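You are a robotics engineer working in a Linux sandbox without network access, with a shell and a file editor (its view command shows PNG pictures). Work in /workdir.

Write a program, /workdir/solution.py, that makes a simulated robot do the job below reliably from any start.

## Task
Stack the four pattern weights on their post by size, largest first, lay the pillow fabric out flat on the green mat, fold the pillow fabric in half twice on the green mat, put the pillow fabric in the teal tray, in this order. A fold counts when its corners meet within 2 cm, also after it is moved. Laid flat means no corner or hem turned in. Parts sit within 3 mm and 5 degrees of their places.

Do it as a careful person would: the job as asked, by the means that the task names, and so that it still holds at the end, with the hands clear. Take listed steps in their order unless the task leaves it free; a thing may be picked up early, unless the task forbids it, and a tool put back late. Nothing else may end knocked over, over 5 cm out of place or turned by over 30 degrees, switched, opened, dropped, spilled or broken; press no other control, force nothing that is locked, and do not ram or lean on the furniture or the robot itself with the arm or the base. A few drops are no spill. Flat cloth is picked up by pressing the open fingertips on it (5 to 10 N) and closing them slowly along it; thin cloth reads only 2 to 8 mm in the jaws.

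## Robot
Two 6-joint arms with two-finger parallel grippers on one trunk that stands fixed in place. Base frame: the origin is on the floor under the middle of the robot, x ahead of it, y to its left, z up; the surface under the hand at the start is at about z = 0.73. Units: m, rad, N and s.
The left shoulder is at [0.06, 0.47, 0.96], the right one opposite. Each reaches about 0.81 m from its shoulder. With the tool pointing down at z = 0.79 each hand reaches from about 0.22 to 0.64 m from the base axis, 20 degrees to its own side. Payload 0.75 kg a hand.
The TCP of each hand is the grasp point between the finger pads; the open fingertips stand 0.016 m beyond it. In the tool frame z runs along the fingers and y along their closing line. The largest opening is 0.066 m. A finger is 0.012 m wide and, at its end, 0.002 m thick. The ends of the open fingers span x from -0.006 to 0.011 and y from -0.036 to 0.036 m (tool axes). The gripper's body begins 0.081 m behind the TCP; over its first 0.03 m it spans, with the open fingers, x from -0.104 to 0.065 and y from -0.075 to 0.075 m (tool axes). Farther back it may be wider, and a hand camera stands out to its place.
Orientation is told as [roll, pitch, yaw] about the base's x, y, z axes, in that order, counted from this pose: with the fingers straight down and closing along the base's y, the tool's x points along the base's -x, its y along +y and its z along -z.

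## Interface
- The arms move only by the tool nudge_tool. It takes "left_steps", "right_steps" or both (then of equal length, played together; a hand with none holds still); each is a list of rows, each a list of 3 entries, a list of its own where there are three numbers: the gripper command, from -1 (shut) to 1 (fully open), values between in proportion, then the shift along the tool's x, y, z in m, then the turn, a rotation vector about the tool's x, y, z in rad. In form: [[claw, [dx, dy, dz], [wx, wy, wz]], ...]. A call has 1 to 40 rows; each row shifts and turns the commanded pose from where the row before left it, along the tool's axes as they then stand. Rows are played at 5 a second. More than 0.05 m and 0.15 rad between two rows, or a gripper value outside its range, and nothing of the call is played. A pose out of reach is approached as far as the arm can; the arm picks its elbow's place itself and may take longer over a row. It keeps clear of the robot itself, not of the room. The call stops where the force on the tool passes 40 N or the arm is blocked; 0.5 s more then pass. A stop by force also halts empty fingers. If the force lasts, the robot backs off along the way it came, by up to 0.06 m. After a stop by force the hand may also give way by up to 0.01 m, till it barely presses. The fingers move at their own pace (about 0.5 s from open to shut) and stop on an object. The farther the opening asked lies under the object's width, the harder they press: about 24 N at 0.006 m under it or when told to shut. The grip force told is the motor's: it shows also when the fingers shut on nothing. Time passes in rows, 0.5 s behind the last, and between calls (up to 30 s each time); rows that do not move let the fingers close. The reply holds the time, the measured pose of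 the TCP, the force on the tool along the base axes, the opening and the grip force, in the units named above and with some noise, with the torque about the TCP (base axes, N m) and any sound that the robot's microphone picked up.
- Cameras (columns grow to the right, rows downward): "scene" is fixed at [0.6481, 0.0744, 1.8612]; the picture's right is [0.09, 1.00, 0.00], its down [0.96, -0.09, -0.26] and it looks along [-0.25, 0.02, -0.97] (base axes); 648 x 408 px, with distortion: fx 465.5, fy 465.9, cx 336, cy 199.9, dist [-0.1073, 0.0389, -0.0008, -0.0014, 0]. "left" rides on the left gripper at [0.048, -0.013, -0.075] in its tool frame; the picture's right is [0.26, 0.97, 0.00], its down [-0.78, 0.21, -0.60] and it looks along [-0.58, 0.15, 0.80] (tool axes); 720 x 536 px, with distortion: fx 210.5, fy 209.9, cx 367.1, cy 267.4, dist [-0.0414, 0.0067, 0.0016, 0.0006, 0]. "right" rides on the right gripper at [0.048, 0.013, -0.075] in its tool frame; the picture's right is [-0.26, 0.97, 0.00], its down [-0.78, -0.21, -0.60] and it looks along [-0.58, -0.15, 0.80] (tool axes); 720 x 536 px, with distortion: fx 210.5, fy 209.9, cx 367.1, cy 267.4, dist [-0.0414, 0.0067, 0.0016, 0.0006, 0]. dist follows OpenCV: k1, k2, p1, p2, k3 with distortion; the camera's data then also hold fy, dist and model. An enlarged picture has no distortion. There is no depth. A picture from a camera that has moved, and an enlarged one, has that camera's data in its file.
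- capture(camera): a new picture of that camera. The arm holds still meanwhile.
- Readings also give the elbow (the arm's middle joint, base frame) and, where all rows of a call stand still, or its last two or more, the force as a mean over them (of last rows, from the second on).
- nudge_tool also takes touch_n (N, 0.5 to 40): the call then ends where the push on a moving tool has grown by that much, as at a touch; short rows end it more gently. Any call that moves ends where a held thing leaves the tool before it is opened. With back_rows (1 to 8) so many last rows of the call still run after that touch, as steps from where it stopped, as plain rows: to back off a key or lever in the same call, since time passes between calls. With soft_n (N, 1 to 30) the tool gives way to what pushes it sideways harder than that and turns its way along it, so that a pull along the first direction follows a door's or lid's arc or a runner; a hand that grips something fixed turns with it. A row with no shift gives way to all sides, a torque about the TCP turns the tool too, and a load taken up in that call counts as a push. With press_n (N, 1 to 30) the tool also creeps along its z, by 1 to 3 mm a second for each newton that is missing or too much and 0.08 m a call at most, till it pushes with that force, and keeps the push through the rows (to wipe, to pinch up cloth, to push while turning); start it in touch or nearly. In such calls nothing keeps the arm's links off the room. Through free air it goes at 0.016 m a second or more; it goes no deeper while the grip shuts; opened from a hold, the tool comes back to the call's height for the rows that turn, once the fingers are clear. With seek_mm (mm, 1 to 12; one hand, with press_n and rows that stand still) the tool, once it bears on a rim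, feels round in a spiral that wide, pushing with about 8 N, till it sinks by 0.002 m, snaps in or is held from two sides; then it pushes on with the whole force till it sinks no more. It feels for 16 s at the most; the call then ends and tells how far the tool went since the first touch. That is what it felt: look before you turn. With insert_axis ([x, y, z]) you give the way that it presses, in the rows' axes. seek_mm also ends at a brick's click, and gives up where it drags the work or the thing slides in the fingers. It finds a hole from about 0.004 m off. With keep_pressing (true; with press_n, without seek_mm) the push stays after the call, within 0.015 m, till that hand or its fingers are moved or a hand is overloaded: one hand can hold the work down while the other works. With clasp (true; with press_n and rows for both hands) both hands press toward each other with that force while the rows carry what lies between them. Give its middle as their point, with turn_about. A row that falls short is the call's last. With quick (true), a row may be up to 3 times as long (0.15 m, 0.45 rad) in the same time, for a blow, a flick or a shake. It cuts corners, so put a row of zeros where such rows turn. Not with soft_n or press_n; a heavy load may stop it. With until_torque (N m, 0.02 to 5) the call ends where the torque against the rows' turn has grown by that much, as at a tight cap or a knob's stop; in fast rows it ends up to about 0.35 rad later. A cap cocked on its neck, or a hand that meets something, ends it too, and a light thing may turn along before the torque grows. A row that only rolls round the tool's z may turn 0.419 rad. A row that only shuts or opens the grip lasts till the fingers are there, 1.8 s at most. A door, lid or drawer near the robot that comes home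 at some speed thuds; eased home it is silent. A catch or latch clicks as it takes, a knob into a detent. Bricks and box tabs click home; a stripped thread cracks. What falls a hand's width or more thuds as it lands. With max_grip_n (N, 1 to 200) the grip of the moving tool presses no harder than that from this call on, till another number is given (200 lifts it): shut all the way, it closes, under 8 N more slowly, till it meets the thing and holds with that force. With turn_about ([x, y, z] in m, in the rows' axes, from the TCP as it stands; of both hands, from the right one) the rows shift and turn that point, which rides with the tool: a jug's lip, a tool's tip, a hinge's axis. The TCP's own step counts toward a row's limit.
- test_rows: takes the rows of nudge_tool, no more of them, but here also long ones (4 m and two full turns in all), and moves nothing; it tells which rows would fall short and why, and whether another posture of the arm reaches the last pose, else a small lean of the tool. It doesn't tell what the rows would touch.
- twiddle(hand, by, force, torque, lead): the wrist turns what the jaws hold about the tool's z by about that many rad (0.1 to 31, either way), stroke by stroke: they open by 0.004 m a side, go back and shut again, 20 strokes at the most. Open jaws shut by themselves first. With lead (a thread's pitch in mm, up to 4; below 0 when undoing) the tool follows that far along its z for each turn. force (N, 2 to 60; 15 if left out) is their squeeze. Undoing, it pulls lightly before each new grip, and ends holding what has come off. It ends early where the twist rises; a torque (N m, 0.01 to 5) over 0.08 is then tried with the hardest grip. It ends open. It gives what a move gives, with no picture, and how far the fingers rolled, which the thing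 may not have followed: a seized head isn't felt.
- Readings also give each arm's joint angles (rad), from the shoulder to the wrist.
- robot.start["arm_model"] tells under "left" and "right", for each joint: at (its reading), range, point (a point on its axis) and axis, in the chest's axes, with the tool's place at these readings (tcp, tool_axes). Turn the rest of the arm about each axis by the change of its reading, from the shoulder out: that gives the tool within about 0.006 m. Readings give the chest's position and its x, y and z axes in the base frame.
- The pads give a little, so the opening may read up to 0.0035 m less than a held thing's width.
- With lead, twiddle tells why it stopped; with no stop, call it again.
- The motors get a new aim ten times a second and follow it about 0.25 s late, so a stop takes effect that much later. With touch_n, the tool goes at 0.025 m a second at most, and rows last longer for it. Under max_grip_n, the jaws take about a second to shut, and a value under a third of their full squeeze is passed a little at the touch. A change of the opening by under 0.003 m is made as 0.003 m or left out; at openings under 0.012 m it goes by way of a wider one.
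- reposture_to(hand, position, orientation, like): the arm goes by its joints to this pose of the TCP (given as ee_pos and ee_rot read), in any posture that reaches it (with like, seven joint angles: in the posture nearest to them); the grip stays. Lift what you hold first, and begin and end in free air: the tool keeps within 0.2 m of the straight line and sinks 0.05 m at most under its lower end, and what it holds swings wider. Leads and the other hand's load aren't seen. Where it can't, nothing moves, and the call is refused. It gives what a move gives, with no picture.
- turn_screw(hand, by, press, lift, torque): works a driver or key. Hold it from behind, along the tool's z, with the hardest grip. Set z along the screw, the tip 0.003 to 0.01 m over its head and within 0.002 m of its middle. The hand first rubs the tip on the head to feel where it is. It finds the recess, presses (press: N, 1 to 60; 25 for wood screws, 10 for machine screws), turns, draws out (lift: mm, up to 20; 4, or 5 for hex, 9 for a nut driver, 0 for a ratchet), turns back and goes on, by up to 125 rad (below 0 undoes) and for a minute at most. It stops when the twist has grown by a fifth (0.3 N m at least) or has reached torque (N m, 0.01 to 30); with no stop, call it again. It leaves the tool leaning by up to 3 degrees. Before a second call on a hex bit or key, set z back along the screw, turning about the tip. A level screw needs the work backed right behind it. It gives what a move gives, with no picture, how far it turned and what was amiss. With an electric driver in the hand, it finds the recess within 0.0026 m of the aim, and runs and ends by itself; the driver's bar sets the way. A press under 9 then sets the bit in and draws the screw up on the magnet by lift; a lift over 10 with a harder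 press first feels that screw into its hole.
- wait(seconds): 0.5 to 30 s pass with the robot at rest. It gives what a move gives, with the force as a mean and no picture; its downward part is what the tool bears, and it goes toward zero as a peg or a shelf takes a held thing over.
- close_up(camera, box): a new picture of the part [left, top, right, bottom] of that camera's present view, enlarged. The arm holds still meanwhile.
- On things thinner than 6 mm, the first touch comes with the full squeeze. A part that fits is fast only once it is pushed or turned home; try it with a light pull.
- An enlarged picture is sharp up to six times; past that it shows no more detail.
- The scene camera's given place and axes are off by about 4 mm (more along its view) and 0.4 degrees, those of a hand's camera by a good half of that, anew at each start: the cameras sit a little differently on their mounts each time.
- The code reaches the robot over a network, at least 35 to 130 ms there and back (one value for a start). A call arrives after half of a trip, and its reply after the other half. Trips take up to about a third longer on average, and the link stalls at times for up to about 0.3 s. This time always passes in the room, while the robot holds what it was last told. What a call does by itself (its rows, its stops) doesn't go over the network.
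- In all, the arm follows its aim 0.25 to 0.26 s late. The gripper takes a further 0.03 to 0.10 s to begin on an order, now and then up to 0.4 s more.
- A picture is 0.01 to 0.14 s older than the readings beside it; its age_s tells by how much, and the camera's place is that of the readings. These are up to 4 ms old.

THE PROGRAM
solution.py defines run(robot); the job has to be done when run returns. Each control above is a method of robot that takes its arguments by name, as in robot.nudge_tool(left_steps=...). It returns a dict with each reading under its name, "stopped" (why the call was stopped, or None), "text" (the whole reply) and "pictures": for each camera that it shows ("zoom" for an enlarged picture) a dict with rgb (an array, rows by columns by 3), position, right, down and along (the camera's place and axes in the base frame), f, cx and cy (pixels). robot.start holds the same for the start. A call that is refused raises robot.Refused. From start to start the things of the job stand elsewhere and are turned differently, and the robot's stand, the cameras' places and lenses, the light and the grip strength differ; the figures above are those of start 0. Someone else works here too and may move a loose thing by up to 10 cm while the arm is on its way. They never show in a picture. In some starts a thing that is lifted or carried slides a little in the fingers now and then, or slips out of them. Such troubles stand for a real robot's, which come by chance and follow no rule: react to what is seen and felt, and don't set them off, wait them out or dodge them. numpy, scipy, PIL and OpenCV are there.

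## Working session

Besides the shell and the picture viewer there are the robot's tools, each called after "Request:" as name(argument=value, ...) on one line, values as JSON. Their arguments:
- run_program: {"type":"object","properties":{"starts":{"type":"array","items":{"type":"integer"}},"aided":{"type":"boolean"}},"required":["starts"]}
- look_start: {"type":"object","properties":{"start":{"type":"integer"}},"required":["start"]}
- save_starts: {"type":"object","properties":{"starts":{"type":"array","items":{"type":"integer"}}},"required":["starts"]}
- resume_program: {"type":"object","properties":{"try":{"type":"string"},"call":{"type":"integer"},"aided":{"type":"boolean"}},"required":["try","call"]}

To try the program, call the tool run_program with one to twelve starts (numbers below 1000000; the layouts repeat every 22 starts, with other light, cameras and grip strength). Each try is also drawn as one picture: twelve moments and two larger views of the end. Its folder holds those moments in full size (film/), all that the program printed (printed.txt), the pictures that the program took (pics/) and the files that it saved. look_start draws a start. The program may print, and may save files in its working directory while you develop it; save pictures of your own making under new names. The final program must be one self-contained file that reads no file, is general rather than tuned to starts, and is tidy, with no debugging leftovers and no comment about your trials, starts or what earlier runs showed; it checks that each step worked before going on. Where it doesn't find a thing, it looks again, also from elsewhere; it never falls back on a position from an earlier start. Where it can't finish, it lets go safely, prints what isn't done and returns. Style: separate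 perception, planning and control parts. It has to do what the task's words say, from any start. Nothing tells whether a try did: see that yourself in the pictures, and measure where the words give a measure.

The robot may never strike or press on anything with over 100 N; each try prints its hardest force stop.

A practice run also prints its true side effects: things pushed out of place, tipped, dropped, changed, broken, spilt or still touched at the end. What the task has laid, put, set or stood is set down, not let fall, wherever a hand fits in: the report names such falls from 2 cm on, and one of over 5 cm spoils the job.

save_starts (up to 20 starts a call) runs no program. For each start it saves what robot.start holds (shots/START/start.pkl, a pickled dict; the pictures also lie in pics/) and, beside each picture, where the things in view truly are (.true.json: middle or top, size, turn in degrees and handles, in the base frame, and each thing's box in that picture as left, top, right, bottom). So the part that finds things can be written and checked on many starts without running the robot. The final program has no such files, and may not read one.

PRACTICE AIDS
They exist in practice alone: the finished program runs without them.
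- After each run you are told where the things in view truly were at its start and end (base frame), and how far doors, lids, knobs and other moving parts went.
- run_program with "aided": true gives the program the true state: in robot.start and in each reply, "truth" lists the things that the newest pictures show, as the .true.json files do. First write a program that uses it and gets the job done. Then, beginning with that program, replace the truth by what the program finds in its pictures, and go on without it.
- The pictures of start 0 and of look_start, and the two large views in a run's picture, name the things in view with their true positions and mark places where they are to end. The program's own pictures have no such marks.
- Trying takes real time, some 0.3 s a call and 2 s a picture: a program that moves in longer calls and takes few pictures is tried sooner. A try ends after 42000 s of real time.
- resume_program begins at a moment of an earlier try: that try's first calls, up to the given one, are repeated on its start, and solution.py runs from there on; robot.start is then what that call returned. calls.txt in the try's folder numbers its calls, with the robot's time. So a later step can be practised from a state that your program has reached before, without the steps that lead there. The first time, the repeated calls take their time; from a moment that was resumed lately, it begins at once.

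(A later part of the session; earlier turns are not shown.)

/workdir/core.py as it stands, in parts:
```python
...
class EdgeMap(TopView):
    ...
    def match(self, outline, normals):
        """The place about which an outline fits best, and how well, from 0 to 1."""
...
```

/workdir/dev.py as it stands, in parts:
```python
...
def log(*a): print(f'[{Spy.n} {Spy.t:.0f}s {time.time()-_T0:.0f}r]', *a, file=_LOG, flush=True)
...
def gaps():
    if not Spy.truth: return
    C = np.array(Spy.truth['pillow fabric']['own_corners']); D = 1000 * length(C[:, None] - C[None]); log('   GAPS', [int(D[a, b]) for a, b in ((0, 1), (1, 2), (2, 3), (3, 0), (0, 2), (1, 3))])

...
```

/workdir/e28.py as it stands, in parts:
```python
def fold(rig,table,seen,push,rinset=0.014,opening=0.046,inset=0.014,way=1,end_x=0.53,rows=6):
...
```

```bash
cd /workdir; cat tmp/tr.py; cat tmp/pn.py; for s in 252 256 257 261 262; do echo == $s; grep -E "NOTE (gap|in |FLAT|MISHAP|DONE|FOLD)|PINCHED left" runs/170_start$s/log.txt | awk '/NOTE FLAT/{p=1} p{print} /MISHAP/{p=0}' | cut -c1-170 | sed 's/ [0-9]*r\] NOTE/]/' | tr '\n' ' ' | cut -c1-3000; echo; done
```

```text
import sys,re; sys.path.insert(0,'/workdir')
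from ld import *
ss=lambda v:'['+','.join(f'{x:3.0f}' for x in np.ravel(v))+']'
for r in sum((runs(p+'_*') for p in sys.argv[1:]),[]):
    L=open(f'runs/{r}/log.txt').read().splitlines(); num=lambda l:int(l[1:].split()[0])
    F=[num(l) for l in L if re.search(r'NOTE in -?\d',l)]
    if not F: continue
    V=pickle.load(open(f'runs/{r}/views.pkl','rb')); T=lambda n:[v for v in V if v['n']<=n][-1]['truth']['pillow fabric']
    last=-99
    for n in F:
        if n-last<20: last=n; continue
        last=n
        p=[l for l in L if 'PINCHED' in l and num(l)<n][-1]; g=[num(l) for l in L if 'NOTE gap' in l and num(l)<num(p)]
        if not g: continue
        side=[l.split()[4] for l in L if re.search('NOTE (right|left) 0',l) and num(l)<n][-1]
        f0=max(num(l) for l in L if 'NOTE near' in l and num(l)<n); tries=sum('PINCHED' in l and g0<num(l)<n for g0 in [min(num(l) for l in L if 'NOTE gap' in l and num(l)>f0)] for l in L)
        C0=1000*np.array(T(f0)['own_corners']); k=np.argsort(C0[:,0]); c0,c3=sorted(k[:2],key=lambda i:C0[i,0]); c1,c2=sorted(k[2:],key=lambda i:abs(i-c0)==2)
        out=[]
        for m in (g[-1],num(p)+1,n):
            f=T(m); C=1000*np.array(f['own_corners']); d=1000*np.array(f['centre'][:2])-C[:,:2].mean(0); a=heading(bearing(d)-SIDE[side]*0.62); R=np.array([a,-SIDE[side]*leftward(a)])
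            out.append('0'+ss(R@(C[c0]-C[c2])[:2])+'3'+ss(R@(C[c3]-C[c2])[:2])+'1'+ss(R@(C[c1]-C[c2])[:2]))
        print(r[:3],r.split('start')[1],g[-1],side[0],tries,p.split()[-1],*out,sep=' ')
import sys,re,glob,os
from collections import defaultdict
for p in sys.argv[1:]:
  for d in sorted(glob.glob(f'/workdir/runs/{p}_start*')):
    L=open(d+'/log.txt').read().splitlines(); out=[]; arm=False
    for l in L:
        s=l.split('] ',1)[-1]
        if s.startswith('closer'): arm=True
        elif s.startswith('PINCHED') and arm: out.append('%.1f'%(1000*float(s.split()[2]))); arm=False
        elif s.startswith('NOTE dis'): out.append('d'+s.split()[2]+' |')
        elif s.startswith('NOTE FLAT'): out.append('FLAT')
        elif s.startswith('NOTE MISHAP'): out.append('MIS')
        elif re.match(r'NOTE \d+ l\d',s): out.append('U')
    print(d.split('/')[-1],*out)
== 252
[401 566s] FLAT 566 -1.0 [408 578s 1219r] PINCHED left 0.002 [420 591s] FOLD[20,-435,0][23,-436,7] [430 611s] FOLD[-429,-8,0][-433,-8,9] [441 628s] FOLD[-427,-12,0][-428,-14,9] [447 644s 1392r] PINCHED left 0.0036 [467 680s] FOLD[41,[-22,-8,21],[4,4,1],[13,2,2],[5,2,2]] [478 699s] FOLD[39,[-10,20,19],[6,-3,1],[2,-13,2],[3,-4,2]] [482 706s] gap 38 [30,-15,18] true 39 [[33,-12,19],[9,2,1],[0,-2,2],[9,-1,2]] [494 723s] FOLD[20,[-9,4,16],[5,4,1],[1,-6,2],[2,-2,3]] [498 731s] gap 19 [8,-13,12] true 21 [[11,-11,16],[9,3,1],[-1,-2,2],[4,-1,3]] [510 748s] FOLD[19,[-8,5,16],[5,4,1],[1,-6,2],[2,-2,3]] [514 755s] gap 16 [7,-11,11] true 20 [[12,-10,16],[10,3,1],[0,-2,2],[4,0,3]] [527 771s] FOLD[18,[-12,1,7],[4,2,1],[0,-7,2],[6,3,3]] [531 778s] gap 18 [8,-14,3] true 19 [[9,-13,7],[9,3,1],[0,-1,2],[10,5,3]] [540 795s 1756r] PINCHED left 0.0095 [551 807s] FOLD[19,[-12,2,9],[4,2,1],[0,-8,2],[6,4,2]] [555 815s] gap 18 [8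,-14,6] true 19 [[10,-13,9],[9,3,1],[0,-2,2],[11,5,2]] [567 831s] FOLD[19,[-12,1,10],[4,3,1],[0,-7,2],[6,4,2]] [571 838s] gap 18 [7,-15,7] true 20 [[8,-14,10],[10,2,1],[0,-2,2],[11,4,2]] [580 855s 1895r] PINCHED left 0.0096 [591 868s] FOLD[20,[-12,1,12],[4,2,1],[0,-7,2],[6,4,2]] [595 875s] gap 18 [6,-14,7] true 21 [[8,-15,12],[9,1,1],[0,-3,2],[11,3,2]] [607 890s] FOLD[20,[-12,2,11],[5,2,1],[1,-8,2],[6,4,2]] [611 899s] gap 18 [7,-16,5] true 20 [[10,-14,11],[9,3,1],[0,-1,2],[11,4,2]] [623 915s] FOLD[21,[-14,2,11],[6,2,1],[2,-8,2],[6,4,2]] [627 924s] gap 20 [8,-17,7] true 22 [[10,-16,11],[9,3,1],[0,-1,2],[11,4,2]] [627 924s] MISHAP the fabric's corners do not meet [990 1464s] FLAT 1464 -1.0 [997 1482s 3502r] PINCHED left 0.002 [1009 1495s] FOLD[-33,438,1][-31,439,0] [1019 1515s] FOLD[427,7,3][426,6,0] [1030 1532s] FOLD[427,2,4][425,2,0] [1036 1549s 3668r] PINCHED left 0.0034 [1056 1580s] FOLD[136,[37,-18,4],[25,-10,7],[-82,48,10],[20,-20,1]] [1067 1599s] FOLD[128,[-13,-36,3],[-7,-25,7],[37,82,16],[-16,-20,1]] [1071 1606s] gap 12 [11,4,5] true 129 [[0,-1,3],[11,6,7],[113,59,16],[16,-3,1]] [1082 1622s] FOLD[128,[-12,-36,2],[-6,-28,6],[33,82,23],[-16,-17,1]] [1086 1630s] gap 8 [6,4,6] true 128 [[0,-1,2],[7,5,6],[113,54,23],[19,-4,1]] [1096 1643s] FOLD[120,[-15,-31,2],[-6,-28,3],[36,77,21],[-15,-18,1]] [1100 1650s] gap 7 [1,2,6] true 121 [[1,-4,2],[3,5,3],[106,53,21],[14,-3,1]] [1109 1668s 3952r] PINCHED left 0.0098 [1120 1680s] FOLD[118,[-14,-29,3],[-5,-29,3],[34,77,27],[-14,-19,1]] [1124 1687s] gap 8 [0,4,6] true 119 [[1,-2,3],[1,7,3],[107,46,27],[11,-2,1]] [1133 1704s 4064r] PINCHED left 0.0094 [1144 1716s] FOLD[113,[-12,-28,7],[-5,-28,7],[28,76,35],[-11,-20,1]] [1148 1724s] gap 11 [0,5,10] true 114 [[1,-1,7],[0,6,7],[104,41,35],[9,1,1]] [1158 1737s] FOLD[115,[-14,-28,2],[-7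,-28,3],[32,74,31],[-10,-20,1]] [1162 1744s] gap 5 [-1,3,2] true 116 [[-1,-3,2],[0,4,3],[102,42,31],[7,1,1]] [1171 1762s 4239r] PINCHED left 0.0044 [1182 1780s] FOLD[28,[-3,-10,5],[7,-4,11],[-4,18,12],[0,-5,5]] [1182 1780s] in 15 [1186 1787s] gap 26 [26,-1,7] true 29 [[0,-1,5],[6,9

== 256
[348 467s] FLAT 467 -1.0 [355 483s 1124r] PINCHED left 0.0018 [367 495s] FOLD[21,-435,-5][22,-435,-4] [377 514s] FOLD[-426,-2,-5][-424,-2,-4] [383 529s 1251r] PINCHED left 0.0043 [404 559s] FOLD[22,[-4,0,10],[-1,-4,2],[6,-6,3],[0,10,17]] [415 577s] FOLD[23,[0,5,11],[-5,1,2],[-6,-6,3],[11,1,17]] [419 584s] gap 18 [13,5,12] true 23 [[12,4,11],[8,-1,2],[1,-2,3],[7,15,17]] [431 599s] FOLD[22,[-1,2,11],[-4,3,2],[-5,-6,3],[11,0,17]] [435 606s] gap 12 [10,5,6] true 22 [[9,3,11],[10,0,2],[1,-1,3],[7,15,17]] [447 622s] FOLD[18,[1,0,13],[-4,6,2],[-6,-4,3],[8,-1,14]] [451 629s] gap 11 [5,6,8] true 18 [[5,4,13],[11,0,2],[1,-3,3],[3,11,14]] [461 642s] FOLD[16,[0,4,6],[-2,6,1],[-6,-5,2],[7,-4,10]] [465 648s] gap 11 [10,4,3] true 16 [[9,3,6],[11,2,1],[0,-3,2],[1,10,10]] [474 664s 1599r] PINCHED left 0.009 [485 676s] FOLD[16,[0,3,6],[-2,6,1],[-6,-5,2],[7,-4,10]] [489 683s] gap 11 [9,5,-2] true 16 [[8,5,6],[11,3,1],[0,-1,2],[1,12,10]] [501 699s] FOLD[16,[0,2,6],[-2,7,1],[-6,-4,2],[6,-5,8]] [505 706s] gap 10 [8,5,1] true 16 [[7,3,6],[12,2,1],[1,-3,2],[0,9,8]] [516 720s] FOLD[15,[1,1,7],[-2,8,1],[-5,-4,2],[6,-4,7]] [520 727s] gap 9 [7,6,0] true 16 [[5,6,7],[12,3,1],[0,-1,2],[0,10,7]] [529 744s 1769r] PINCHED left 0.009 [540 756s] FOLD[16,[1,0,7],[-2,8,1],[-6,-3,2],[6,-4,8]] [544 762s] gap 8 [6,6,1] true 16 [[3,5,7],[11,2,1],[0,-2,2],[-1,10,8]] [556 777s] FOLD[16,[1,-2,7],[-2,8,1],[-6,-2,2],[6,-4,7]] [560 784s] gap 7 [3,6,1] true 16 [[2,5,7],[12,2,1],[1,-2,2],[-1,10,7]] [569 800s 1902r] PINCHED left 0.004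 [580 818s] FOLD[12,[1,0,13],[-1,4,5],[-5,-4,7],[6,-1,12]] [580 818s] in 11 [584 824s] gap 8 [5,5,6] true 12 [[4,5,13],[8,3,5],[0,-1,7],[4,10,12]] [584 824s] DONE 824 

== 257
[314 421s] FLAT 421 -1.0 [321 435s 1249r] PINCHED left 0.002 [333 448s] FOLD[7,-436,0][5,-436,0] [343 467s] FOLD[-427,-12,0][-427,-9,1] [348 481s 1373r] PINCHED left 0.0048 [368 510s] FOLD[21,[-10,1,12],[-2,0,1],[6,-5,1],[6,3,5]] [379 528s] FOLD[21,[1,11,12],[0,3,1],[-5,-7,1],[3,-6,5]] [383 535s] gap 27 [20,6,18] true 22 [[18,4,12],[10,3,1],[0,-2,1],[1,6,5]] [395 550s] FOLD[17,[4,0,15],[-1,6,1],[-5,-4,1],[2,-4,5]] [399 557s] gap 18 [4,8,15] true 17 [[4,7,15],[10,2,1],[0,-2,1],[0,5,5]] [412 572s] FOLD[13,[2,-5,5],[1,8,1],[-4,-2,1],[2,-1,2]] [416 579s] gap 11 [1,0,8] true 14 [[1,-1,5],[14,-2,1],[4,-7,1],[5,-1,2]] [425 595s 1678r] PINCHED left 0.0104 [436 607s] FOLD[14,[2,-5,6],[1,9,1],[-4,-2,1],[2,-1,2]] [440 614s] gap 10 [1,-1,8] true 15 [[1,-1,6],[15,-3,1],[4,-7,1],[5,-1,2]] [449 629s 1775r] PINCHED left 0.0096 [459 640s] FOLD[14,[2,-5,6],[2,9,1],[-4,-2,1],[2,-1,3]] [463 647s] gap 11 [1,0,9] true 15 [[0,0,6],[14,-1,1],[3,-6,1],[4,0,3]] [472 663s 1862r] PINCHED left 0.0096 [482 674s] FOLD[13,[1,-4,6],[1,8,1],[-4,-2,1],[2,-1,3]] [486 681s] gap 12 [1,1,11] true 13 [[0,0,6],[12,-1,1],[2,-5,1],[3,1,3]] [496 694s] FOLD[13,[2,-6,3],[2,8,1],[-5,-2,1],[2,0,2]] [500 701s] gap 11 [1,-2,9] true 13 [[0,-1,3],[13,-2,1],[4,-8,1],[5,-1,2]] [509 717s 2000r] PINCHED left 0.004 [520 734s] FOLD[11,[-3,2,8],[6,-4,5],[-3,-2,5],[-1,4,7]] [520 734s] in 10 [524 740s] gap 9 [6,-1,11] true 12 [[6,-1,8],[-1,8,5],[1,-1,5],[8,1,7]] [524 740s] DONE 740 

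== 261
[519 744s] FLAT 744 1.0 [526 759s 2246r] PINCHED left 0.0022 [538 772s] FOLD[-9,-436,-9][-10,-439,-1] [548 791s] FOLD[427,-7,-9][428,-10,-1] [553 804s 2369r] PINCHED left 0.0029 [573 834s] FOLD[17,[6,4,1],[4,-10,2],[-7,0,9],[-2,6,1]] [584 853s] FOLD[18,[4,-6,1],[-10,-4,2],[0,8,10],[6,2,1]] [588 859s] gap 16 [14,4,7] true 18 [[0,-1,1],[1,14,2],[13,2,10],[8,-3,1]] [600 875s] FOLD[17,[5,-4,1],[-10,-4,2],[-2,4,12],[6,4,1]] [604 882s] gap 13 [9,6,9] true 18 [[0,-2,1],[1,13,2],[8,5,12],[9,-3,1]] [616 898s] FOLD[17,[5,-4,1],[-10,-4,2],[-2,4,12],[6,4,1]] [620 905s] gap 15 [8,7,11] true 18 [[0,-2,1],[1,13,2],[8,5,12],[9,-3,1]] [633 921s] FOLD[17,[6,-5,1],[-10,-3,2],[-1,4,4],[6,4,1]] [637 928s] gap 11 [8,6,5] true 17 [[0,-2,1],[2,14,2],[9,5,4],[9,-2,1]] [646 945s 2692r] PINCHED left 0.0043 [657 963s] FOLD[14,[4,-6,5],[-9,0,7],[0,4,9],[5,0,5]] [657 963s] in 4 [661 969s] gap 14 [11,4,11] true 14 [[1,-1,5],[6,12,7],[10,3,9],[7,-2,5]] [661 969s] DONE 969 

== 262
[226 291s] FLAT 291 -1.0 [233 303s 620r] PINCHED left 0.0023 [245 316s] FOLD[42,-436,3][41,-436,-1] [255 335s] FOLD[-436,9,2][-436,11,-1] [261 350s 750r] PINCHED left 0.0049 [282 380s] FOLD[22,[-9,5,11],[0,0,1],[9,-6,3],[0,1,4]] [293 396s] FOLD[23,[3,10,11],[0,0,1],[-4,-10,2],[1,1,4]] [297 403s] gap 33 [26,9,20] true 23 [[19,8,11],[9,4,1],[0,-1,2],[10,5,4]] [308 419s] FOLD[20,[5,2,17],[0,3,1],[-5,-6,1],[0,1,3]] [312 426s] gap 22 [11,8,19] true 20 [[7,9,17],[9,5,1],[0,-2,1],[7,4,3]] [323 441s] FOLD[20,[4,2,17],[0,3,1],[-5,-7,1],[0,1,2]] [327 447s] gap 23 [11,8,20] true 20 [[7,8,17],[9,5,1],[0,-2,1],[7,4,2]] [338 462s] FOLD[20,[4,2,17],[0,3,1],[-4,-6,1],[0,1,2]] [342 468s] gap 22 [10,7,19] true 20 [[6,8,17],[8,4,1],[0,-2,1],[6,4,2]] [356 485s] FOLD[14,[3,3,10],[1,3,1],[-3,-6,1],[0,0,3]] [360 492s] gap 11 [10,3,6] true 14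 [[7,6,10],[8,4,1],[0,-2,1],[5,2,3]] [368 509s 1152r] PINCHED left 0.0053 [379 526s] FOLD[45,[-19,21,14],[12,-12,7],[4,-14,8],[3,5,13]] [379 526s] in 8 [383 532s] gap 49 [39,-23,22] true 46 [[36,-22,14],[1,7,7],[-1,-1,8],[18,-1,13]] [383 532s] MISHAP the fabric's corners have parted in the tray [507 731s] FLAT 731 -1.0 [514 748s 1864r] PINCHED left 0.0023 [526 760s] FOLD[0,433,8][3,438,0] [536 779s] FOLD[426,6,6][431,5,0] [542 795s 1994r] PINCHED left 0.0034 [563 825s] FOLD[26,[7,-6,4],[5,12,15],[-9,2,10],[-3,-8,1]] [574 844s] FOLD[26,[-6,-7,4],[13,-4,15],[2,9,11],[-8,3,1]] [578 851s] gap 32 [22,11,21] true 26 [[0,-1,4],[2,18,15],[16,8,11],[11,-3,1]] [589 867s] FOLD[30,[-9,-3,1],[13,-4,9],[8,-3,11],[-12,11,1]] [593 874s] gap 18 [-1,17,4] true 30 [[0,-1,1],[-3,20,9],[-2,15,11],[15,-3,1]] [604 893s] FOLD[25,[-7,-3,1],[11,-7,4],[4,1,4],[-9,9,1]] [608 900s] gap 20 [11,-5,2] true 26 [[6,-18,1],[0,-1,4],[9,-7,4],[18,-19,1]] [619 916s] FOLD[25,[-6,-4,1],[11,-5,3],[5,-2,4],[-9,10,1]] [623 923s] gap 13 [1,12,2] true 25 [[-1,-1,1],[-4,16,3],[-1,10,4],[13,-2,1]] [632 941s 2357r] PINCHED left 0.0027 [645 955s] FOLD[24,[-6,-3,2],[10,-5,5],[6,-2,6],[-8,11,1]] [649 962s] gap 14 [2,13,5] true 24 [[0,-1,2],[-4,15,5],[0,11,6],[14,-1,1]] [657 977s 2449r] PINCHED left 0.0095 [667 988s] FOLD[23,[-7,-3,2],[10,-5,5],[6,-2,6],[-8,10,1]] [671 995s] gap 14 [1,13,7] true 24 [[0,-1,2],[-3,15,5],[0,12,6],[13,-1,1]] [679 1011s 2536r] PINCHED left 0.0087 [689 1022s] FOLD[24,[-7,-3,2],[10,-5,5],[6,-2,5],[-8,11,1]] [693 1029s] gap 15 [1,13,6] true 24 [[-1,-1,2],[-4,16,5],[0,12,5],[14,-1,1]] [701 1045s 2623r] PINCHED left 0.0103 [711 1056s] FOLD[24,[-7,-3,2],[10,-5,5],[5,-2,5],[-8,11,1]] [715 1063s] gap 14 [2,13,3] true 24 [[0,-1,2],[-3,16,5],[0,11,5],[14,-1,1]] [723 1079s 2719r] PINCHED left 0.0023 [733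 1090s] FOLD[23,[-7,-3,2],[10,-5,5],[5,-2,5],[-8,10,1]] [737 1097s] gap 14 [3,12,5] true 24 [[0,-1,2],[-2,16,5],[1,11,5],[13,-2,1]] [745 1113s 2811r] PINCHED left 0.0038 [756 1131s] FOLD[23,[-4,-9,13],[11,-3,15],[1,4,11],[-7,8,5]] [756 1131s] in 5 [760 1137s] gap 22 [15,8,19] true 23 [[0,1,13],[4,16,15],[12,7,11],[17,-1,5]] [774 1153s] FOLD[24,[-4,-8,8],[11,-4,12],[1
```

```bash
cd /workdir; grep -n "def note_gap" -A16 dev.py; grep -n "def cg" -A14 dev.py; grep -n "^[A-Z_]* = " src/00_head.py | cut -c1-200; cat e38.py
```

```text
159:def note_gap(corner,Q):
160-    loc=lambda q:1000*np.r_[corner.axes@(q[:2]-Q[1,:2]),q[2]-TABLE_Z]; wide=lambda C:round(1000*length(C[:,None]-C[None]).max())
161-    if Spy.truth: C=TC3()/1000+KEEP['off']; log('NOTE gap',wide(Q),ss(loc(Q[0])),'true',wide(C),ss([loc(c) for c in C]))
162-    else: log('NOTE gap',wide(Q),ss([loc(c) for c in Q]))
163-
164-def true_rise(tip):
165-    if not Spy.truth: return ''
166-    k=np.argmin(length(TC()-tip.place)); return f'c{k}z{TC3()[k,2]-730:.0f}'
94:def cg(tag=''):
95-    if not Spy.truth: return
96-    C=np.array(Spy.truth['pillow fabric']['own_corners']); C=1000*(C-[0,0,.73]); D=length(C[:,None]-C[None])
97-    if D.max()>200: out=pairs()
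98-    else: out=[int(D.max())]+(C-[*C[:,:2].mean(0),0]).round().astype(int).tolist()
99-    log('NOTE',tag+str(out).replace(' ',''))
100-def mark():
101-    if Spy.truth: C=np.array(Spy.truth['pillow fabric']['own_corners']); k=sorted(np.argsort(C[:,2])[:2],key=lambda i:C[i,1]); KEEP['mark']=(k,C[k,:2])
102-def moved():
103-    if Spy.truth: k,B=KEEP['mark']; log('NOTE mv'+str((1000*(np.array(Spy.truth['pillow fabric']['own_corners'])[k,:2]-B)).round().astype(int).tolist()).replace(' ',''))
104-def top_error(place):
105-    if not Spy.truth: return ''
106-    C=np.array(Spy.truth['pillow fabric']['own_corners'])+KEEP['off']; k=np.argmax(C[:,2]-(length(C[:,:2]-place)>0.06))
107-    return str((1000*(place-C[k,:2])).round().astype(int).tolist()).replace(' ','')
108-def resumed(robot):
20:STEPS = ("stack the weights on their post", "lay the fabric out flat", "fold it in half twice", "put it in the teal tray")
21:FABRIC_ROUNDS = 60
22:PATIENCE = 9000.0  # the time after which no further round is begun
23:HANDS = ("left", "right")
24:OTHER = {"left": "right", "right": "left"}
25:SIDE = {"left": 1.0, "right": -1.0}
26:TABLE_Z = 0.73
27:GRID_PITCH = 0.0254
28:MAT_SIZE = np.array([0.42, 0.52])
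29:MAT_WARMTH = -0.22  # the logarithm of its red over its blue, in white light
30:FULL_OPENING = 0.066
31:FINGERTIP = np.array([0.003, 0.0, 0.0155])  # from the TCP, in tool axes
32:FABRIC_SIZE = np.array([0.31, 0.435])
33:STRIP_SIZE = FABRIC_SIZE * [0.5, 1]  # folded once
34:PACKET_SIZE = FABRIC_SIZE / 2  # folded twice
35:CORNERS_MEET = 0.0185  # the 2 cm that a fold may be off, less what measuring it may miss
36:LOWEST_CORNER = np.array([0.008, 0.005])  # the first fold hides it so far inside the next one, along and across
37:WEIGHT_DIAMETERS = (0.058, 0.050, 0.042, 0.034)
38:WEIGHT_THICKNESS = 0.014
39:WEIGHT_HOLE = 0.011
40:WEIGHT_UNDER_TIPS = 0.0025  # how far a held weight stands out below the fingertips
41:POST_BASE_DIAMETER = 0.09
42:POST_BASE_HEIGHT = 0.012
43:POST_HEIGHT = 0.084
44:TRAVEL_HEIGHT = 0.125
45:PINCH_PUSH = 4.5
46:FABRIC_GRIP = 0.002  # the opening that holds the fabric without creasing it for good
47:AIR_GRIP = 0.0008  # the opening that holds a single corner
48:ONE_LAYER = 0.00275  # the widest opening at which that grip has a pleat of a single layer
49:STROKING_JAWS = 0.006
50:PLEAT_WIDTH = 0.048  # how much of a hem a pinch gathers
51:HEM_SPAN = 0.35  # between two hands that hold a long hem taut by its gathered ends
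52:TOOL_DOWN = np.diag([-1.0, 1.0, -1.0])
53:UP = np.array([0.0, 0.0, 1.0])
151:WORK_AREA = Rectangle(np.array([0.5, 0.0]), np.array([0.66, 1.3]), 0.0)
def main(robot):
    rig=Rig(robot); table=Table(calibrate(rig)); KEEP.update(limit=V.get('limit',300),again=V.get('again',0),seed=V.get('seed',0)); CHOICES.update(V.get('choices',{})); P.update(V.get('P',{}))
    try:
        if V.get('weights'):
            stack_weights(rig,table); Q=np.array(Spy.truth['weight post']['centre'])
            log('NOTE W',[ss(1000*(np.array(Spy.truth[n+' pattern weight']['centre'])-[*Q[:2],0.73])) for n in ('large','medium','small','tiny')])
        put_fabric_away(rig,table,[]); log('NOTE DONE',round(Spy.t))
    except StepFailed as e: log('NOTE FAILED',e)
```

```bash
cd /workdir; for r in 154 156 164 165 166 167 168 169 170; do python3 tmp/tr.py $r 2>&1 | tail -12 | cut -c1-200 | grep -v -E "^ |Traceback"; done; cat tmp/rg.py | head -30
```

```text
154 91 323 r 1 0.0035 0[-11, -8]3[ -7, -0]1[  5, -6] 0[ -8, -6]3[ -6, -1]1[  6, -6] 0[  2,  0]3[ -1, -0]1[  3, -4]
154 94 369 r 2 0.0038 0[ -2, -4]3[ -2, -3]1[  9, -5] 0[ -3, -1]3[ -2, -2]1[  9, -4] 0[  8,  7]3[  9,  4]1[  8, -2]
154 95 327 r 1 0.004 0[163,-32]3[ 14,  4]1[  9, -9] 0[163,-29]3[ 15,  5]1[ 10, -8] 0[  9,  9]3[  7,  7]1[  5, -5]
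156 203 286 r 3 0.0048 0[  5, -4]3[  4, -6]1[ 12, -6] 0[  4, -4]3[  3, -6]1[ 11, -5] 0[  9,  1]3[  7, -2]1[ 12, -3]
156 204 379 r 1 0.005 0[ -9, -6]3[-10, -5]1[  6,-10] 0[ -8, -2]3[-10, -5]1[  5,-10] 0[ -5,  4]3[ -6,  1]1[  4, -8]
156 205 287 r 1 0.0043 0[ -8,  6]3[ -2,  9]1[  7,-11] 0[ -5,  9]3[ -1, 11]1[  6,-10] 0[ 22, 31]3[  2,  8]1[  5, -9]
156 207 336 r 3 0.0036 0[  5,  4]3[  5,  2]1[ 10, -3] 0[  5,  4]3[  4,  2]1[ 10, -3] 0[  8,  6]3[  6,  3]1[  4, -4]
156 211 331 r 4 0.0035 0[  4, -5]3[  5, -6]1[ 13, -0] 0[  3, -5]3[  5, -7]1[ 13, -1] 0[ 13,  2]3[ 13, -0]1[  2, -3]
164 221 586 r 1 0.0051 0[ 13, 10]3[ 13,  4]1[ 12,  1] 0[ 14, 10]3[ 13,  4]1[ 12,  1] 0[ 20, 14]3[ 15,  8]1[  6,  0]
164 224 307 r 4 0.0044 0[ -1, -5]3[ -0,-12]1[ 10, -5] 0[  1, -4]3[ -0,-12]1[ 10, -5] 0[  8,  4]3[  7, -4]1[  6, -4]
164 225 360 r 4 0.0039 0[  4,  1]3[  1,  1]1[  7, -9] 0[  3,  2]3[  0,  1]1[  6, -9] 0[ 20,  8]3[ 22,  7]1[  2, -7]
164 226 546 r 1 0.0042 0[  4, -9]3[  4,-12]1[ 11, -3] 0[  5,-10]3[  5,-12]1[ 11, -3] 0[  9, -5]3[  5,-10]1[  3, -2]
164 227 400 r 1 0.004 0[ -8,  2]3[-11,  3]1[  2, -8] 0[  0, 11]3[-11,  4]1[  4, -8] 0[ 13, 29]3[-10,  7]1[  1, -8]
164 228 286 r 3 0.005 0[ -0, -6]3[ -3, -5]1[  6, -7] 0[ -0, -6]3[ -3, -5]1[  7, -7] 0[  6,  2]3[  4,  2]1[  4, -7]
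169 244 348 r 2 0.0041 0[  4,-12]3[  8,-10]1[  7, -9] 0[  4,-12]3[  8, -9]1[  7, -9] 0[ 13, -5]3[ 12, -8]1[  1, -7]
169 248 448 r 1 0.005 0[  7, -7]3[ 17, -2]1[  9, -4] 0[  9, -6]3[ 15, -1]1[  9, -4] 0[ 38, 18]3[ 19,  2]1[  1, -7]
170 256 560 r 3 0.004 0[  1, -7]3[ -2,-12]1[ 11, -4] 0[  1, -7]3[ -1,-12]1[ 11, -4] 0[  4, -6]3[  4,-11]1[  8, -4]
170 257 500 r 4 0.004 0[ -3, -7]3[  2, -7]1[ 10, -6] 0[ -2, -5]3[  2, -5]1[ 10, -5] 0[  5,  0]3[  7, -2]1[ -1, -9]
170 261 637 l 1 0.0043 0[  9, -7]3[  3,-16]1[  9,  0] 0[  9, -6]3[  2,-15]1[  8,  1] 0[ 10, -4]3[  5,-13]1[  6,  1]
import sys,re; sys.path.insert(0,'/workdir')
from ld import *
for r in sum((runs(p+'_*') for p in sys.argv[1:]),[]):
    L=open(f'runs/{r}/log.txt').read().splitlines(); num=lambda l:int(l[1:].split()[0]); tm=lambda l:int(l.split()[1][:-1])
    N=[i for i,l in enumerate(L) if 'NOTE MISHAP' in l]
    if not N: continue
    V=None
    for i in N:
        prev=[l for l in L[:i] if 'NOTE FLAT' in l or 'NOTE MISHAP' in l]
        if not prev or 'FLAT' not in prev[-1]: continue
        J=[j for j in range(i,len(L)) if 'PINCHED' in L[j]]
        if not J: continue
        j=J[0]; V=V or {v.n:v for v in views(r)}
        sn=[l for l in L[i:j] if ' seen ' in l]
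        if not sn: continue
        x=[float(a) for a in re.findall(r'-?\d+\.\d*',sn[-1].split('seen')[1].replace('float64',''))]; area=x[0]; box=Rectangle(np.array(x[1:3]),np.array(x[3:5]),x[5])
        h,o=L[j].split()[-2:]; v=V.get(num(L[j])+1)
        if v is None: continue
        across,along=box.axes.T[np.argsort(box.size)]; t=v.tips[h]; d=t.point[:2]-box.middle
        ang=np.degrees(np.arccos(abs(unit(t.axes[:2,1])@along)))
        nxt=[l for l in L[j:] if 'NOTE FLAT' in l or 'NOTE FAILED' in l]
        print(r[:3],r.split('start')[1],f'size {1000*box.size.min():.0f}x{1000*box.size.max():.0f} fill {area/box.size.prod():.2f} y{box.middle[1]:.2f} at al{1000*d@along:4.0f} ac{1000*d@across:4.0f} ang {ang:3.0f} o {1000*float(o):.1f}', nxt and (nxt[0].split('NOTE ')[1].split()[0],tm(nxt[0])-tm(L[j])))
```

```bash
cd /workdir; cat > tmp/t2.py <<'E'
import re,glob
import numpy as np
for f in sorted(glob.glob('runs/1[4-7]*/log.txt')):
    L=[l.split('] ',1)[-1] for l in open(f).read().split('\n')]
    pin=[];fold=None;folds=[];st=0
    for i,l in enumerate(L):
        if l.startswith('NOTE FLAT') or l.startswith('NOTE MISHAP'): pin=[];st=0
        m=re.match(r'NOTE FOLD(\[\d+,\[.*)',l)
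        if m: prev,fold=fold,eval(m.group(1)); st=1
        if st==1 and l.startswith('PINCHED'): pin.append(round(1000*float(l.split()[2]),1))
        if re.match(r'NOTE in -?\d',l) and pin and prev:
            print(f[5:-8],pin,prev[0],'->',fold[0],l); pin=[]
E
python3 tmp/t2.py
```

```text
143_start22 [3.4] 17 -> 19 NOTE in 5
145_start22 [10.4, 3.6] 18 -> 35 NOTE in 5
148_start22 [3.4] 18 -> 13 NOTE in 8
149_start35 [4.0] 76 -> 28 NOTE in 11
149_start37 [3.7] 11 -> 13 NOTE in 5
149_start38 [3.4] 18 -> 22 NOTE in 4
149_start42 [8.7, 3.5] 27 -> 22 NOTE in 8
149_start44 [3.7] 14 -> 18 NOTE in 7
150_start45 [3.7] 10 -> 20 NOTE in 5
150_start47 [3.7] 10 -> 15 NOTE in 10
150_start49 [3.6] 18 -> 17 NOTE in 10
150_start51 [5.2] 18 -> 53 NOTE in 2
150_start54 [8.6, 3.4] 14 -> 24 NOTE in 11
150_start56 [4.2] 12 -> 17 NOTE in 9
152_start69 [4.0] 10 -> 14 NOTE in 11
152_start75 [3.9] 14 -> 10 NOTE in 9
152_start78 [5.8, 3.4] 21 -> 27 NOTE in 6
152_start79 [3.8] 17 -> 17 NOTE in 3
154_start174 [7.8, 4.1] 12 -> 33 NOTE in 3
154_start91 [3.5] 17 -> 5 NOTE in 6
154_start92 [4.5] 15 -> 26 NOTE in 3
154_start92 [4.5] 13 -> 14 NOTE in 8
154_start94 [9.7, 3.8] 11 -> 15 NOTE in 10
154_start95 [4.0] 166 -> 16 NOTE in 13
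154_start96 [9.2, 10.0, 5.9, 4.4] 30 -> 53 NOTE in 3
154_start99 [7.6, 4.0] 14 -> 40 NOTE in 5
156_start203 [9.3, 9.6, 4.8] 13 -> 15 NOTE in 8
156_start204 [5.0] 16 -> 16 NOTE in 7
156_start205 [4.3] 23 -> 49 NOTE in 1
156_start207 [9.0, 9.4, 3.6] 11 -> 14 NOTE in 13
156_start211 [9.6, 9.8, 9.4, 3.5] 13 -> 13 NOTE in 10
164_start221 [5.1] 18 -> 26 NOTE in 5
164_start224 [11.4, 10.5, 10.4, 4.4] 13 -> 12 NOTE in 6
164_start225 [9.0, 9.9, 9.0, 3.9] 11 -> 24 NOTE in 5
164_start226 [4.2] 12 -> 11 NOTE in 8
164_start227 [4.0] 17 -> 39 NOTE in 8
164_start228 [10.1, 9.6, 5.0] 10 -> 14 NOTE in 6
164_start229 [4.3] 18 -> 25 NOTE in 6
169_start244 [7.5, 4.1] 14 -> 16 NOTE in 9
169_start248 [5.0] 18 -> 44 NOTE in 6
170_start252 [9.8, 9.4, 4.4] 115 -> 28 NOTE in 15
170_start256 [9.0, 9.0, 4.0] 16 -> 12 NOTE in 11
170_start257 [10.4, 9.6, 9.6, 4.0] 13 -> 11 NOTE in 10
170_start261 [4.3] 17 -> 14 NOTE in 4
170_start262 [5.3] 14 -> 45 NOTE in 8
170_start262 [2.7, 9.5, 8.7, 10.3, 2.3, 3.8] 23 -> 23 NOTE in 5
```

```bash
cd /workdir; cat > tmp/t3.py <<'E'
import re,glob
import numpy as np
for f in sorted(glob.glob('runs/1[5-7]*/log.txt')):
    if f[5:8] in ('151',): continue
    R=open(f).read().split('\n'); L=[l.split('] ',1)[-1] for l in R]
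    if not R[0].startswith('['): continue
    full=int(R[0].split()[1][:-1])<20
    if not full: continue
    fold=None;st=0;k=0;ruck='';folds=[]
    for i,l in enumerate(L):
        if l.startswith('NOTE FLAT'): k+=1; folds=[]; ruck=''; tray=False
        m=re.match(r'NOTE FOLD(\[\d+,\[.*)',l)
        if m and k: folds.append(eval(m.group(1)))
        if l.startswith('NOTE ruck'): ruck=l[5:]
        if l.startswith('NOTE fit'): ruck+=' '+' '.join(l.split()[1:3])
        if l.startswith('NOTE in '): tray=True
        if l.startswith('NOTE MISHAP') and folds:
            if not tray:
                C=np.array(folds[-1][1:]); D=np.linalg.norm(C[:,None]-C[None],axis=-1)
                w=[np.delete(np.delete(D,j,0),j,1).max() for j in range(4)]; j=int(np.argmin(w))
                print(f[5:-8],R[i].split()[0][1:],k,l.split()[-1],[g[0] for g in folds][:7],'others',round(w[j]),'odd',(C[j]-np.delete(C,j,0).mean(0)).round().astype(int).tolist(),ruck)
            folds=[]
E
python3 tmp/t3.py
```

```text
150_start46 186 1 one [37] others 13 odd [-29, -16, 12] 
150_start50 263 1 meet [28, 29, 23, 26, 26] others 19 odd [-3, -18, -3] ruck [0.83, 13.0, -1.0, 0.05] fit 0.9
150_start52 267 1 other [25, 25] others 20 odd [-5, 18, 6] ruck [0.54, 23.0, -6.0, 0.2]
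150_start55 241 1 meet [44, 43, 37, 37, 37] others 29 odd [-18, -18, -8] ruck [0.82, 7.0, 29.0, -0.15] fit 0.87
152_start70 390 1 other [97, 96] others 66 odd [10, -69, -5] ruck [0.32, 7.0, 30.0, 0.1]
152_start77 298 1 one [22] others 18 odd [-8, -14, -2] 
152_start80 531 1 meet [24, 24, 23, 24, 24, 23] others 15 odd [-9, -15, -1] ruck [0.81, 3.0, 1.0, 0.05] fit 0.95
154_start168 273 1 other [121, 124] others 114 odd [-2, -84, -3] ruck [0.38, 14.0, -13.0, 0.0]
154_start168 537 2 other [25, 24] others 7 odd [0, 21, 7] ruck [0.49, -14.0, 28.0, 0.2]
154_start171 1274 1 meet [52, 51, 56, 56, 55, 57] others 20 odd [28, 40, -1] ruck [0.88, 7.0, -8.0, 0.0] fit 0.87
154_start174 630 2 meet [39, 40, 37, 39, 38, 38] others 21 odd [24, 27, -7] ruck [0.88, 0.0, -1.0, -0.05] fit 0.93
154_start92 643 2 meet [32, 31, 32, 31, 32, 32] others 14 odd [12, 22, -4] ruck [0.87, 3.0, 3.0, -0.05] fit 0.95
154_start93 495 1 meet [23, 23, 21, 19, 19, 19] others 15 odd [1, 8, 15] ruck [0.79, 8.0, -1.0, 0.0] fit 0.95
154_start93 1275 2 one [20] others 13 odd [-6, -16, -2] 
154_start96 1085 2 meet [28, 28, 15, 13, 14, 11] others 8 odd [3, -8, -2] ruck [0.81, 6.0, -1.0, -0.05] fit 0.84
154_start98 939 3 other [95, 96] others 75 odd [16, -65, -12] ruck [0.31, -15.0, 0.0, 0.2]
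155_start178 208 1 other [55, 42] others 13 odd [-9, 35, 9] ruck [0.52, 1.0, 27.0, -0.15]
155_start180 287 1 other [19, 18, 21] others 12 odd [6, 13, -2] ruck [0.74, -9.0, 11.0, 0.05] fit 0.62
155_start186 263 1 other [89, 101] others 27 odd [5, 88, 8] ruck [0.52, -3.0, -1.0, -0.1]
155_start190 269 1 meet [23, 23, 21, 18, 18] others 15 odd [-13, -7, 2] ruck [0.86, 8.0, 13.0, 0.0] fit 0.94
156_start200 273 1 other [116, 96] others 79 odd [37, 59, 15] ruck [0.3, 19.0, -3.0, 0.2]
156_start201 315 1 meet [159, 161, 155, 154, 151, 152] others 13 odd [27, 144, 10] ruck [0.68, -2.0, 5.0, -0.15] fit 0.91
156_start208 408 1 meet [30, 30, 34, 33, 31, 31] others 23 odd [-11, 18, 4] ruck [0.79, 14.0, -9.0, 0.05] fit 0.91
156_start209 246 1 other [37, 35] others 15 odd [8, 21, 19] ruck [0.84, 10.0, 16.0, -0.05] fit 0.58
156_start209 401 2 other [28, 27] others 10 odd [-4, 16, 15] ruck [0.78, 6.0, 17.0, 0.1] fit 0.61
156_start210 290 1 meet [29, 20, 20, 19, 24] others 19 odd [4, -16, 0] ruck [0.86, 1.0, -3.0, 0.05] fit 0.95
164_start220 238 1 other [164, 165] others 135 odd [68, 93, 9] ruck 0.51 0.4
164_start221 270 1 meet [28, 28, 19, 18, 16] others 13 odd [-11, -7, -3] ruck 0.94 0.73 fit 0.9
164_start222 568 2 meet [25, 25, 15, 15, 15, 25] others 14 odd [-9, 16, -1] ruck 0.94 0.69 fit 0.8
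164_start223 1012 1 layers [16, 17, 11, 12, 11, 11, 12] others 18 odd [16, 6, -2] ruck 0.95 0.8 fit 0.94
164_start225 760 2 other [59, 53] others 21 odd [3, 44, 7] ruck 0.62 0.45
164_start227 765 2 other [30, 30] others 26 odd [8, -19, -6] ruck 0.92 0.74 fit 0.55
164_start229 831 3 one [23] others 18 odd [-12, -12, 9] 
169_start240 220 1 other [36, 34] others 11 odd [-10, 24, 13] ruck 0.64 0.77
169_start241 650 1 meet [30, 30, 25, 19] others 16 odd [14, -3, 1] ruck 0.94 0.75 fit 0.95
169_start243 275 1 other [9, 8, 7, 12] others 10 odd [8, -5, 0] ruck 0.95 0.64 fit 0.76
169_start243 608 2 meet [33, 32, 24, 25, 25, 21, 21] others 17 odd [1, -17, 0] ruck 0.95 0.68 fit 0.94
169_start250 327 1 other [20, 19, 12, 11] others 7 odd [1, 8, -1] ruck 0.95 0.84 fit 0.75
169_start251 347 1 other [31, 31] others 18 odd [-7, 27, 2] ruck 0.71 0.83 fit 0.78
170_start252 627 1 meet [41, 39, 20, 19, 18, 19, 19] others 13 odd [-19, 3, 9] ruck 0.94 0.84 fit 0.93
170_start260 371 1 meet [26, 26, 18, 16, 15, 15, 16] others 15 odd [-11, 5, 1] ruck 0.93 0.79 fit 0.95
170_start263 990 2 meet [32, 27, 27, 26, 27, 26, 25] others 21 odd [-7, 9, 15] ruck 0.93 0.62 fit 0.93
```

```bash
cd /workdir; cat > tmp/t4.py <<'E'
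import re,glob,sys
import numpy as np
rows=[]
for f in sorted(glob.glob('runs/1[5-7]*/log.txt')):
    if int(f[5:8])<154: continue
    R=open(f).read().split('\n'); tray=False; fold=None
    for l in R:
        if 'NOTE FLAT' in l: tray=False
        if 'NOTE in ' in l: tray=True
        m=re.search(r'NOTE FOLD(\[\d+,\[.*)',l)
        if m: fold=eval(m.group(1))
        m=re.search(r'NOTE gap (\d+) (\[.*?\]) true (\d+) (.*)',l)
        if m and fold:
            C=np.array(fold[1:]); d2=np.linalg.norm(C[:,None,:2]-C[None,:,:2],axis=-1).max()
            rows.append((f[5:-8],int(l[1:].split()[0]),tray,int(m.group(1)),eval(m.group(2)),fold[0]+.5,d2,eval(m.group(4))))
import pickle; pickle.dump(rows,open('tmp/gaps.pkl','wb'))
for tray in (False,True):
  print('tray',tray)
  for a,b in ((0,10),(10,13),(13,16),(16,18),(18,20),(20,22),(22,24),(24,27),(27,32),(32,99)):
    s=[r for r in rows if r[2]==tray and a<=r[3]<b]
    if s: print(a,b,len(s),len({r[0] for r in s}),'3D ok %.2f'%np.mean([r[5]<20 for r in s]),'2D ok %.2f'%np.mean([r[6]<20 for r in s]),'<25 %.2f'%np.mean([r[5]<25 for r in s]),'med',np.median([r[5] for r in s]))
for r in rows:
    if r[2]: print(r[0],r[1],r[3],r[4],r[5],round(r[6]))
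E
python3 tmp/t4.py; grep -E "NOTE (gap|fit|MISHAP)" runs/170_start260/log.txt | cut -c1-170 | head -14
```

```text
tray False
0 10 41 16 3D ok 0.78 2D ok 0.78 <25 0.88 med 13.5
10 13 40 20 3D ok 0.78 2D ok 0.82 <25 0.85 med 14.5
13 16 48 19 3D ok 0.73 2D ok 0.73 <25 0.88 med 15.5
16 18 20 15 3D ok 0.50 2D ok 0.70 <25 0.75 med 20.0
18 20 26 18 3D ok 0.65 2D ok 0.85 <25 0.85 med 18.5
20 22 33 22 3D ok 0.42 2D ok 0.58 <25 0.73 med 20.5
22 24 21 12 3D ok 0.33 2D ok 0.71 <25 0.76 med 21.5
24 27 19 14 3D ok 0.16 2D ok 0.26 <25 0.37 med 25.5
27 32 19 16 3D ok 0.00 2D ok 0.05 <25 0.32 med 25.5
32 99 18 12 3D ok 0.17 2D ok 0.17 <25 0.22 med 34.0
tray True
0 10 3 3 3D ok 1.00 2D ok 1.00 <25 1.00 med 11.5
10 13 3 3 3D ok 1.00 2D ok 1.00 <25 1.00 med 13.5
13 16 10 9 3D ok 1.00 2D ok 1.00 <25 1.00 med 14.5
16 18 7 5 3D ok 1.00 2D ok 1.00 <25 1.00 med 14.5
18 20 1 1 3D ok 0.00 2D ok 0.00 <25 0.00 med 30.5
20 22 1 1 3D ok 0.00 2D ok 0.00 <25 1.00 med 21.5
22 24 4 3 3D ok 0.00 2D ok 0.00 <25 0.50 med 24.5
24 27 5 3 3D ok 0.00 2D ok 0.00 <25 0.40 med 26.5
27 32 3 3 3D ok 0.00 2D ok 0.00 <25 0.00 med 26.5
32 99 9 7 3D ok 0.00 2D ok 0.00 <25 0.00 med 45.5
154_start174 386 34 [28, -17, 8] 33.5 33
154_start91 343 7 [3, 0, 11] 5.5 6
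154_start92 350 27 [16, -19, 16] 26.5 25
154_start92 364 26 [16, -21, 4] 24.5 24
154_start92 378 26 [16, -21, 3] 26.5 26
154_start92 1050 14 [5, -8, 16] 14.5 9
154_start94 389 17 [10, -8, 17] 15.5 10
154_start94 403 14 [8, -8, 12] 12.5 12
154_start95 347 15 [12, -9, 9] 16.5 15
154_start95 361 16 [9, -11, 9] 17.5 18
154_start96 577 37 [31, -18, 13] 53.5 53
154_start99 391 36 [26, -23, 16] 40.5 41
156_start203 305 15 [9, 0, 17] 15.5 12
156_start203 319 11 [8, -2, 12] 13.5 14
156_start204 398 10 [3, -2, 15] 16.5 15
156_start205 306 36 [19, -28, 15] 49.5 43
156_start205 321 36 [24, -26, 8] 49.5 43
156_start205 336 33 [22, -24, 14] 48.5 42
156_start207 355 17 [9, -6, 18] 14.5 11
156_start207 369 17 [10, -7, 16] 12.5 11
156_start207 383 17 [9, -8, 17] 13.5 11
156_start211 351 14 [14, -1, 6] 13.5 13
164_start221 605 29 [19, -13, 22] 26.5 25
164_start221 623 22 [13, -15, 15] 22.5 21
164_start221 638 21 [8, -17, 9] 21.5 21
164_start224 326 14 [8, -2, 17] 12.5 9
164_start225 379 24 [19, -6, 15] 24.5 24
164_start225 393 27 [23, -8, 7] 28.5 28
164_start225 411 25 [21, -10, 11] 27.5 28
164_start226 565 12 [10, 4, 8] 11.5 11
164_start227 419 32 [18, -23, 4] 39.5 39
164_start228 305 16 [9, -3, 18] 14.5 9
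164_start228 319 14 [7, -4, 16] 11.5 11
164_start229 306 23 [16, -14, 9] 25.5 25
164_start229 321 22 [14, -14, 2] 30.5 30
164_start229 336 19 [14, -11, 0] 30.5 31
169_start244 372 15 [13, 4, 13] 16.5 14
169_start244 386 17 [13, 3, 16] 16.5 14
169_start244 401 15 [10, 3, 15] 14.5 13
169_start248 472 40 [33, -19, 7] 44.5 43
170_start252 1186 26 [26, -1, 7] 28.5 28
170_start256 584 8 [5, 5, 6] 12.5 11
170_start257 524 9 [6, -1, 11] 11.5 11
170_start261 661 14 [11, 4, 11] 14.5 14
170_start262 383 49 [39, -23, 22] 45.5 45
170_start262 760 22 [15, 8, 19] 23.5 21
[281 361s 831r] NOTE fit 0.94 [ 7.9 -0.1  0.2  0.1  0.1]
[281 361s 831r] NOTE gap 29 [25,-10,13] true 26 [[25,-8,8],[9,8,1],[0,-2,1],[18,-6,2]]
[297 383s 876r] NOTE fit 0.94 [ 7.1 -0.   0.2  0.3 -0.2]
[297 383s 876r] NOTE gap 24 [15,-9,18] true 19 [[14,-7,12],[8,7,1],[0,-3,1],[13,-6,2]]
[313 405s 917r] NOTE fit 0.94 [ 5.4  0.1  0.   0.4 -0.4]
[313 405s 917r] NOTE gap 21 [12,-7,16] true 17 [[12,-6,11],[9,7,1],[1,-2,2],[13,-5,2]]
[329 426s 959r] NOTE fit 0.94 [ 7.1  0.1  0.   0.4 -0.3]
[329 426s 959r] NOTE gap 22 [12,-7,18] true 16 [[10,-5,11],[8,7,1],[0,-2,2],[12,-5,2]]
[343 455s 1062r] NOTE fit 0.95 [ 6.1  0.1 -0.1  0.3 -0.2]
[343 455s 1062r] NOTE gap 19 [11,-8,14] true 16 [[9,-7,5],[7,8,1],[0,-2,2],[11,-6,3]]
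[357 475s 1106r] NOTE fit 0.95 [ 6.4  0.  -0.1  0.2  0. ]
[357 475s 1106r] NOTE gap 21 [14,-12,10] true 17 [[12,-10,4],[8,6,1],[0,-2,1],[12,-8,2]]
[371 496s 1148r] NOTE fit 0.95 [ 5.4  0.  -0.2  0.3  0.2]
[371 496s 1148r] NOTE gap 21 [14,-14,9] true 18 [[13,-11,3],[8,5,1],[1,-2,2],[12,-8,2]]
```

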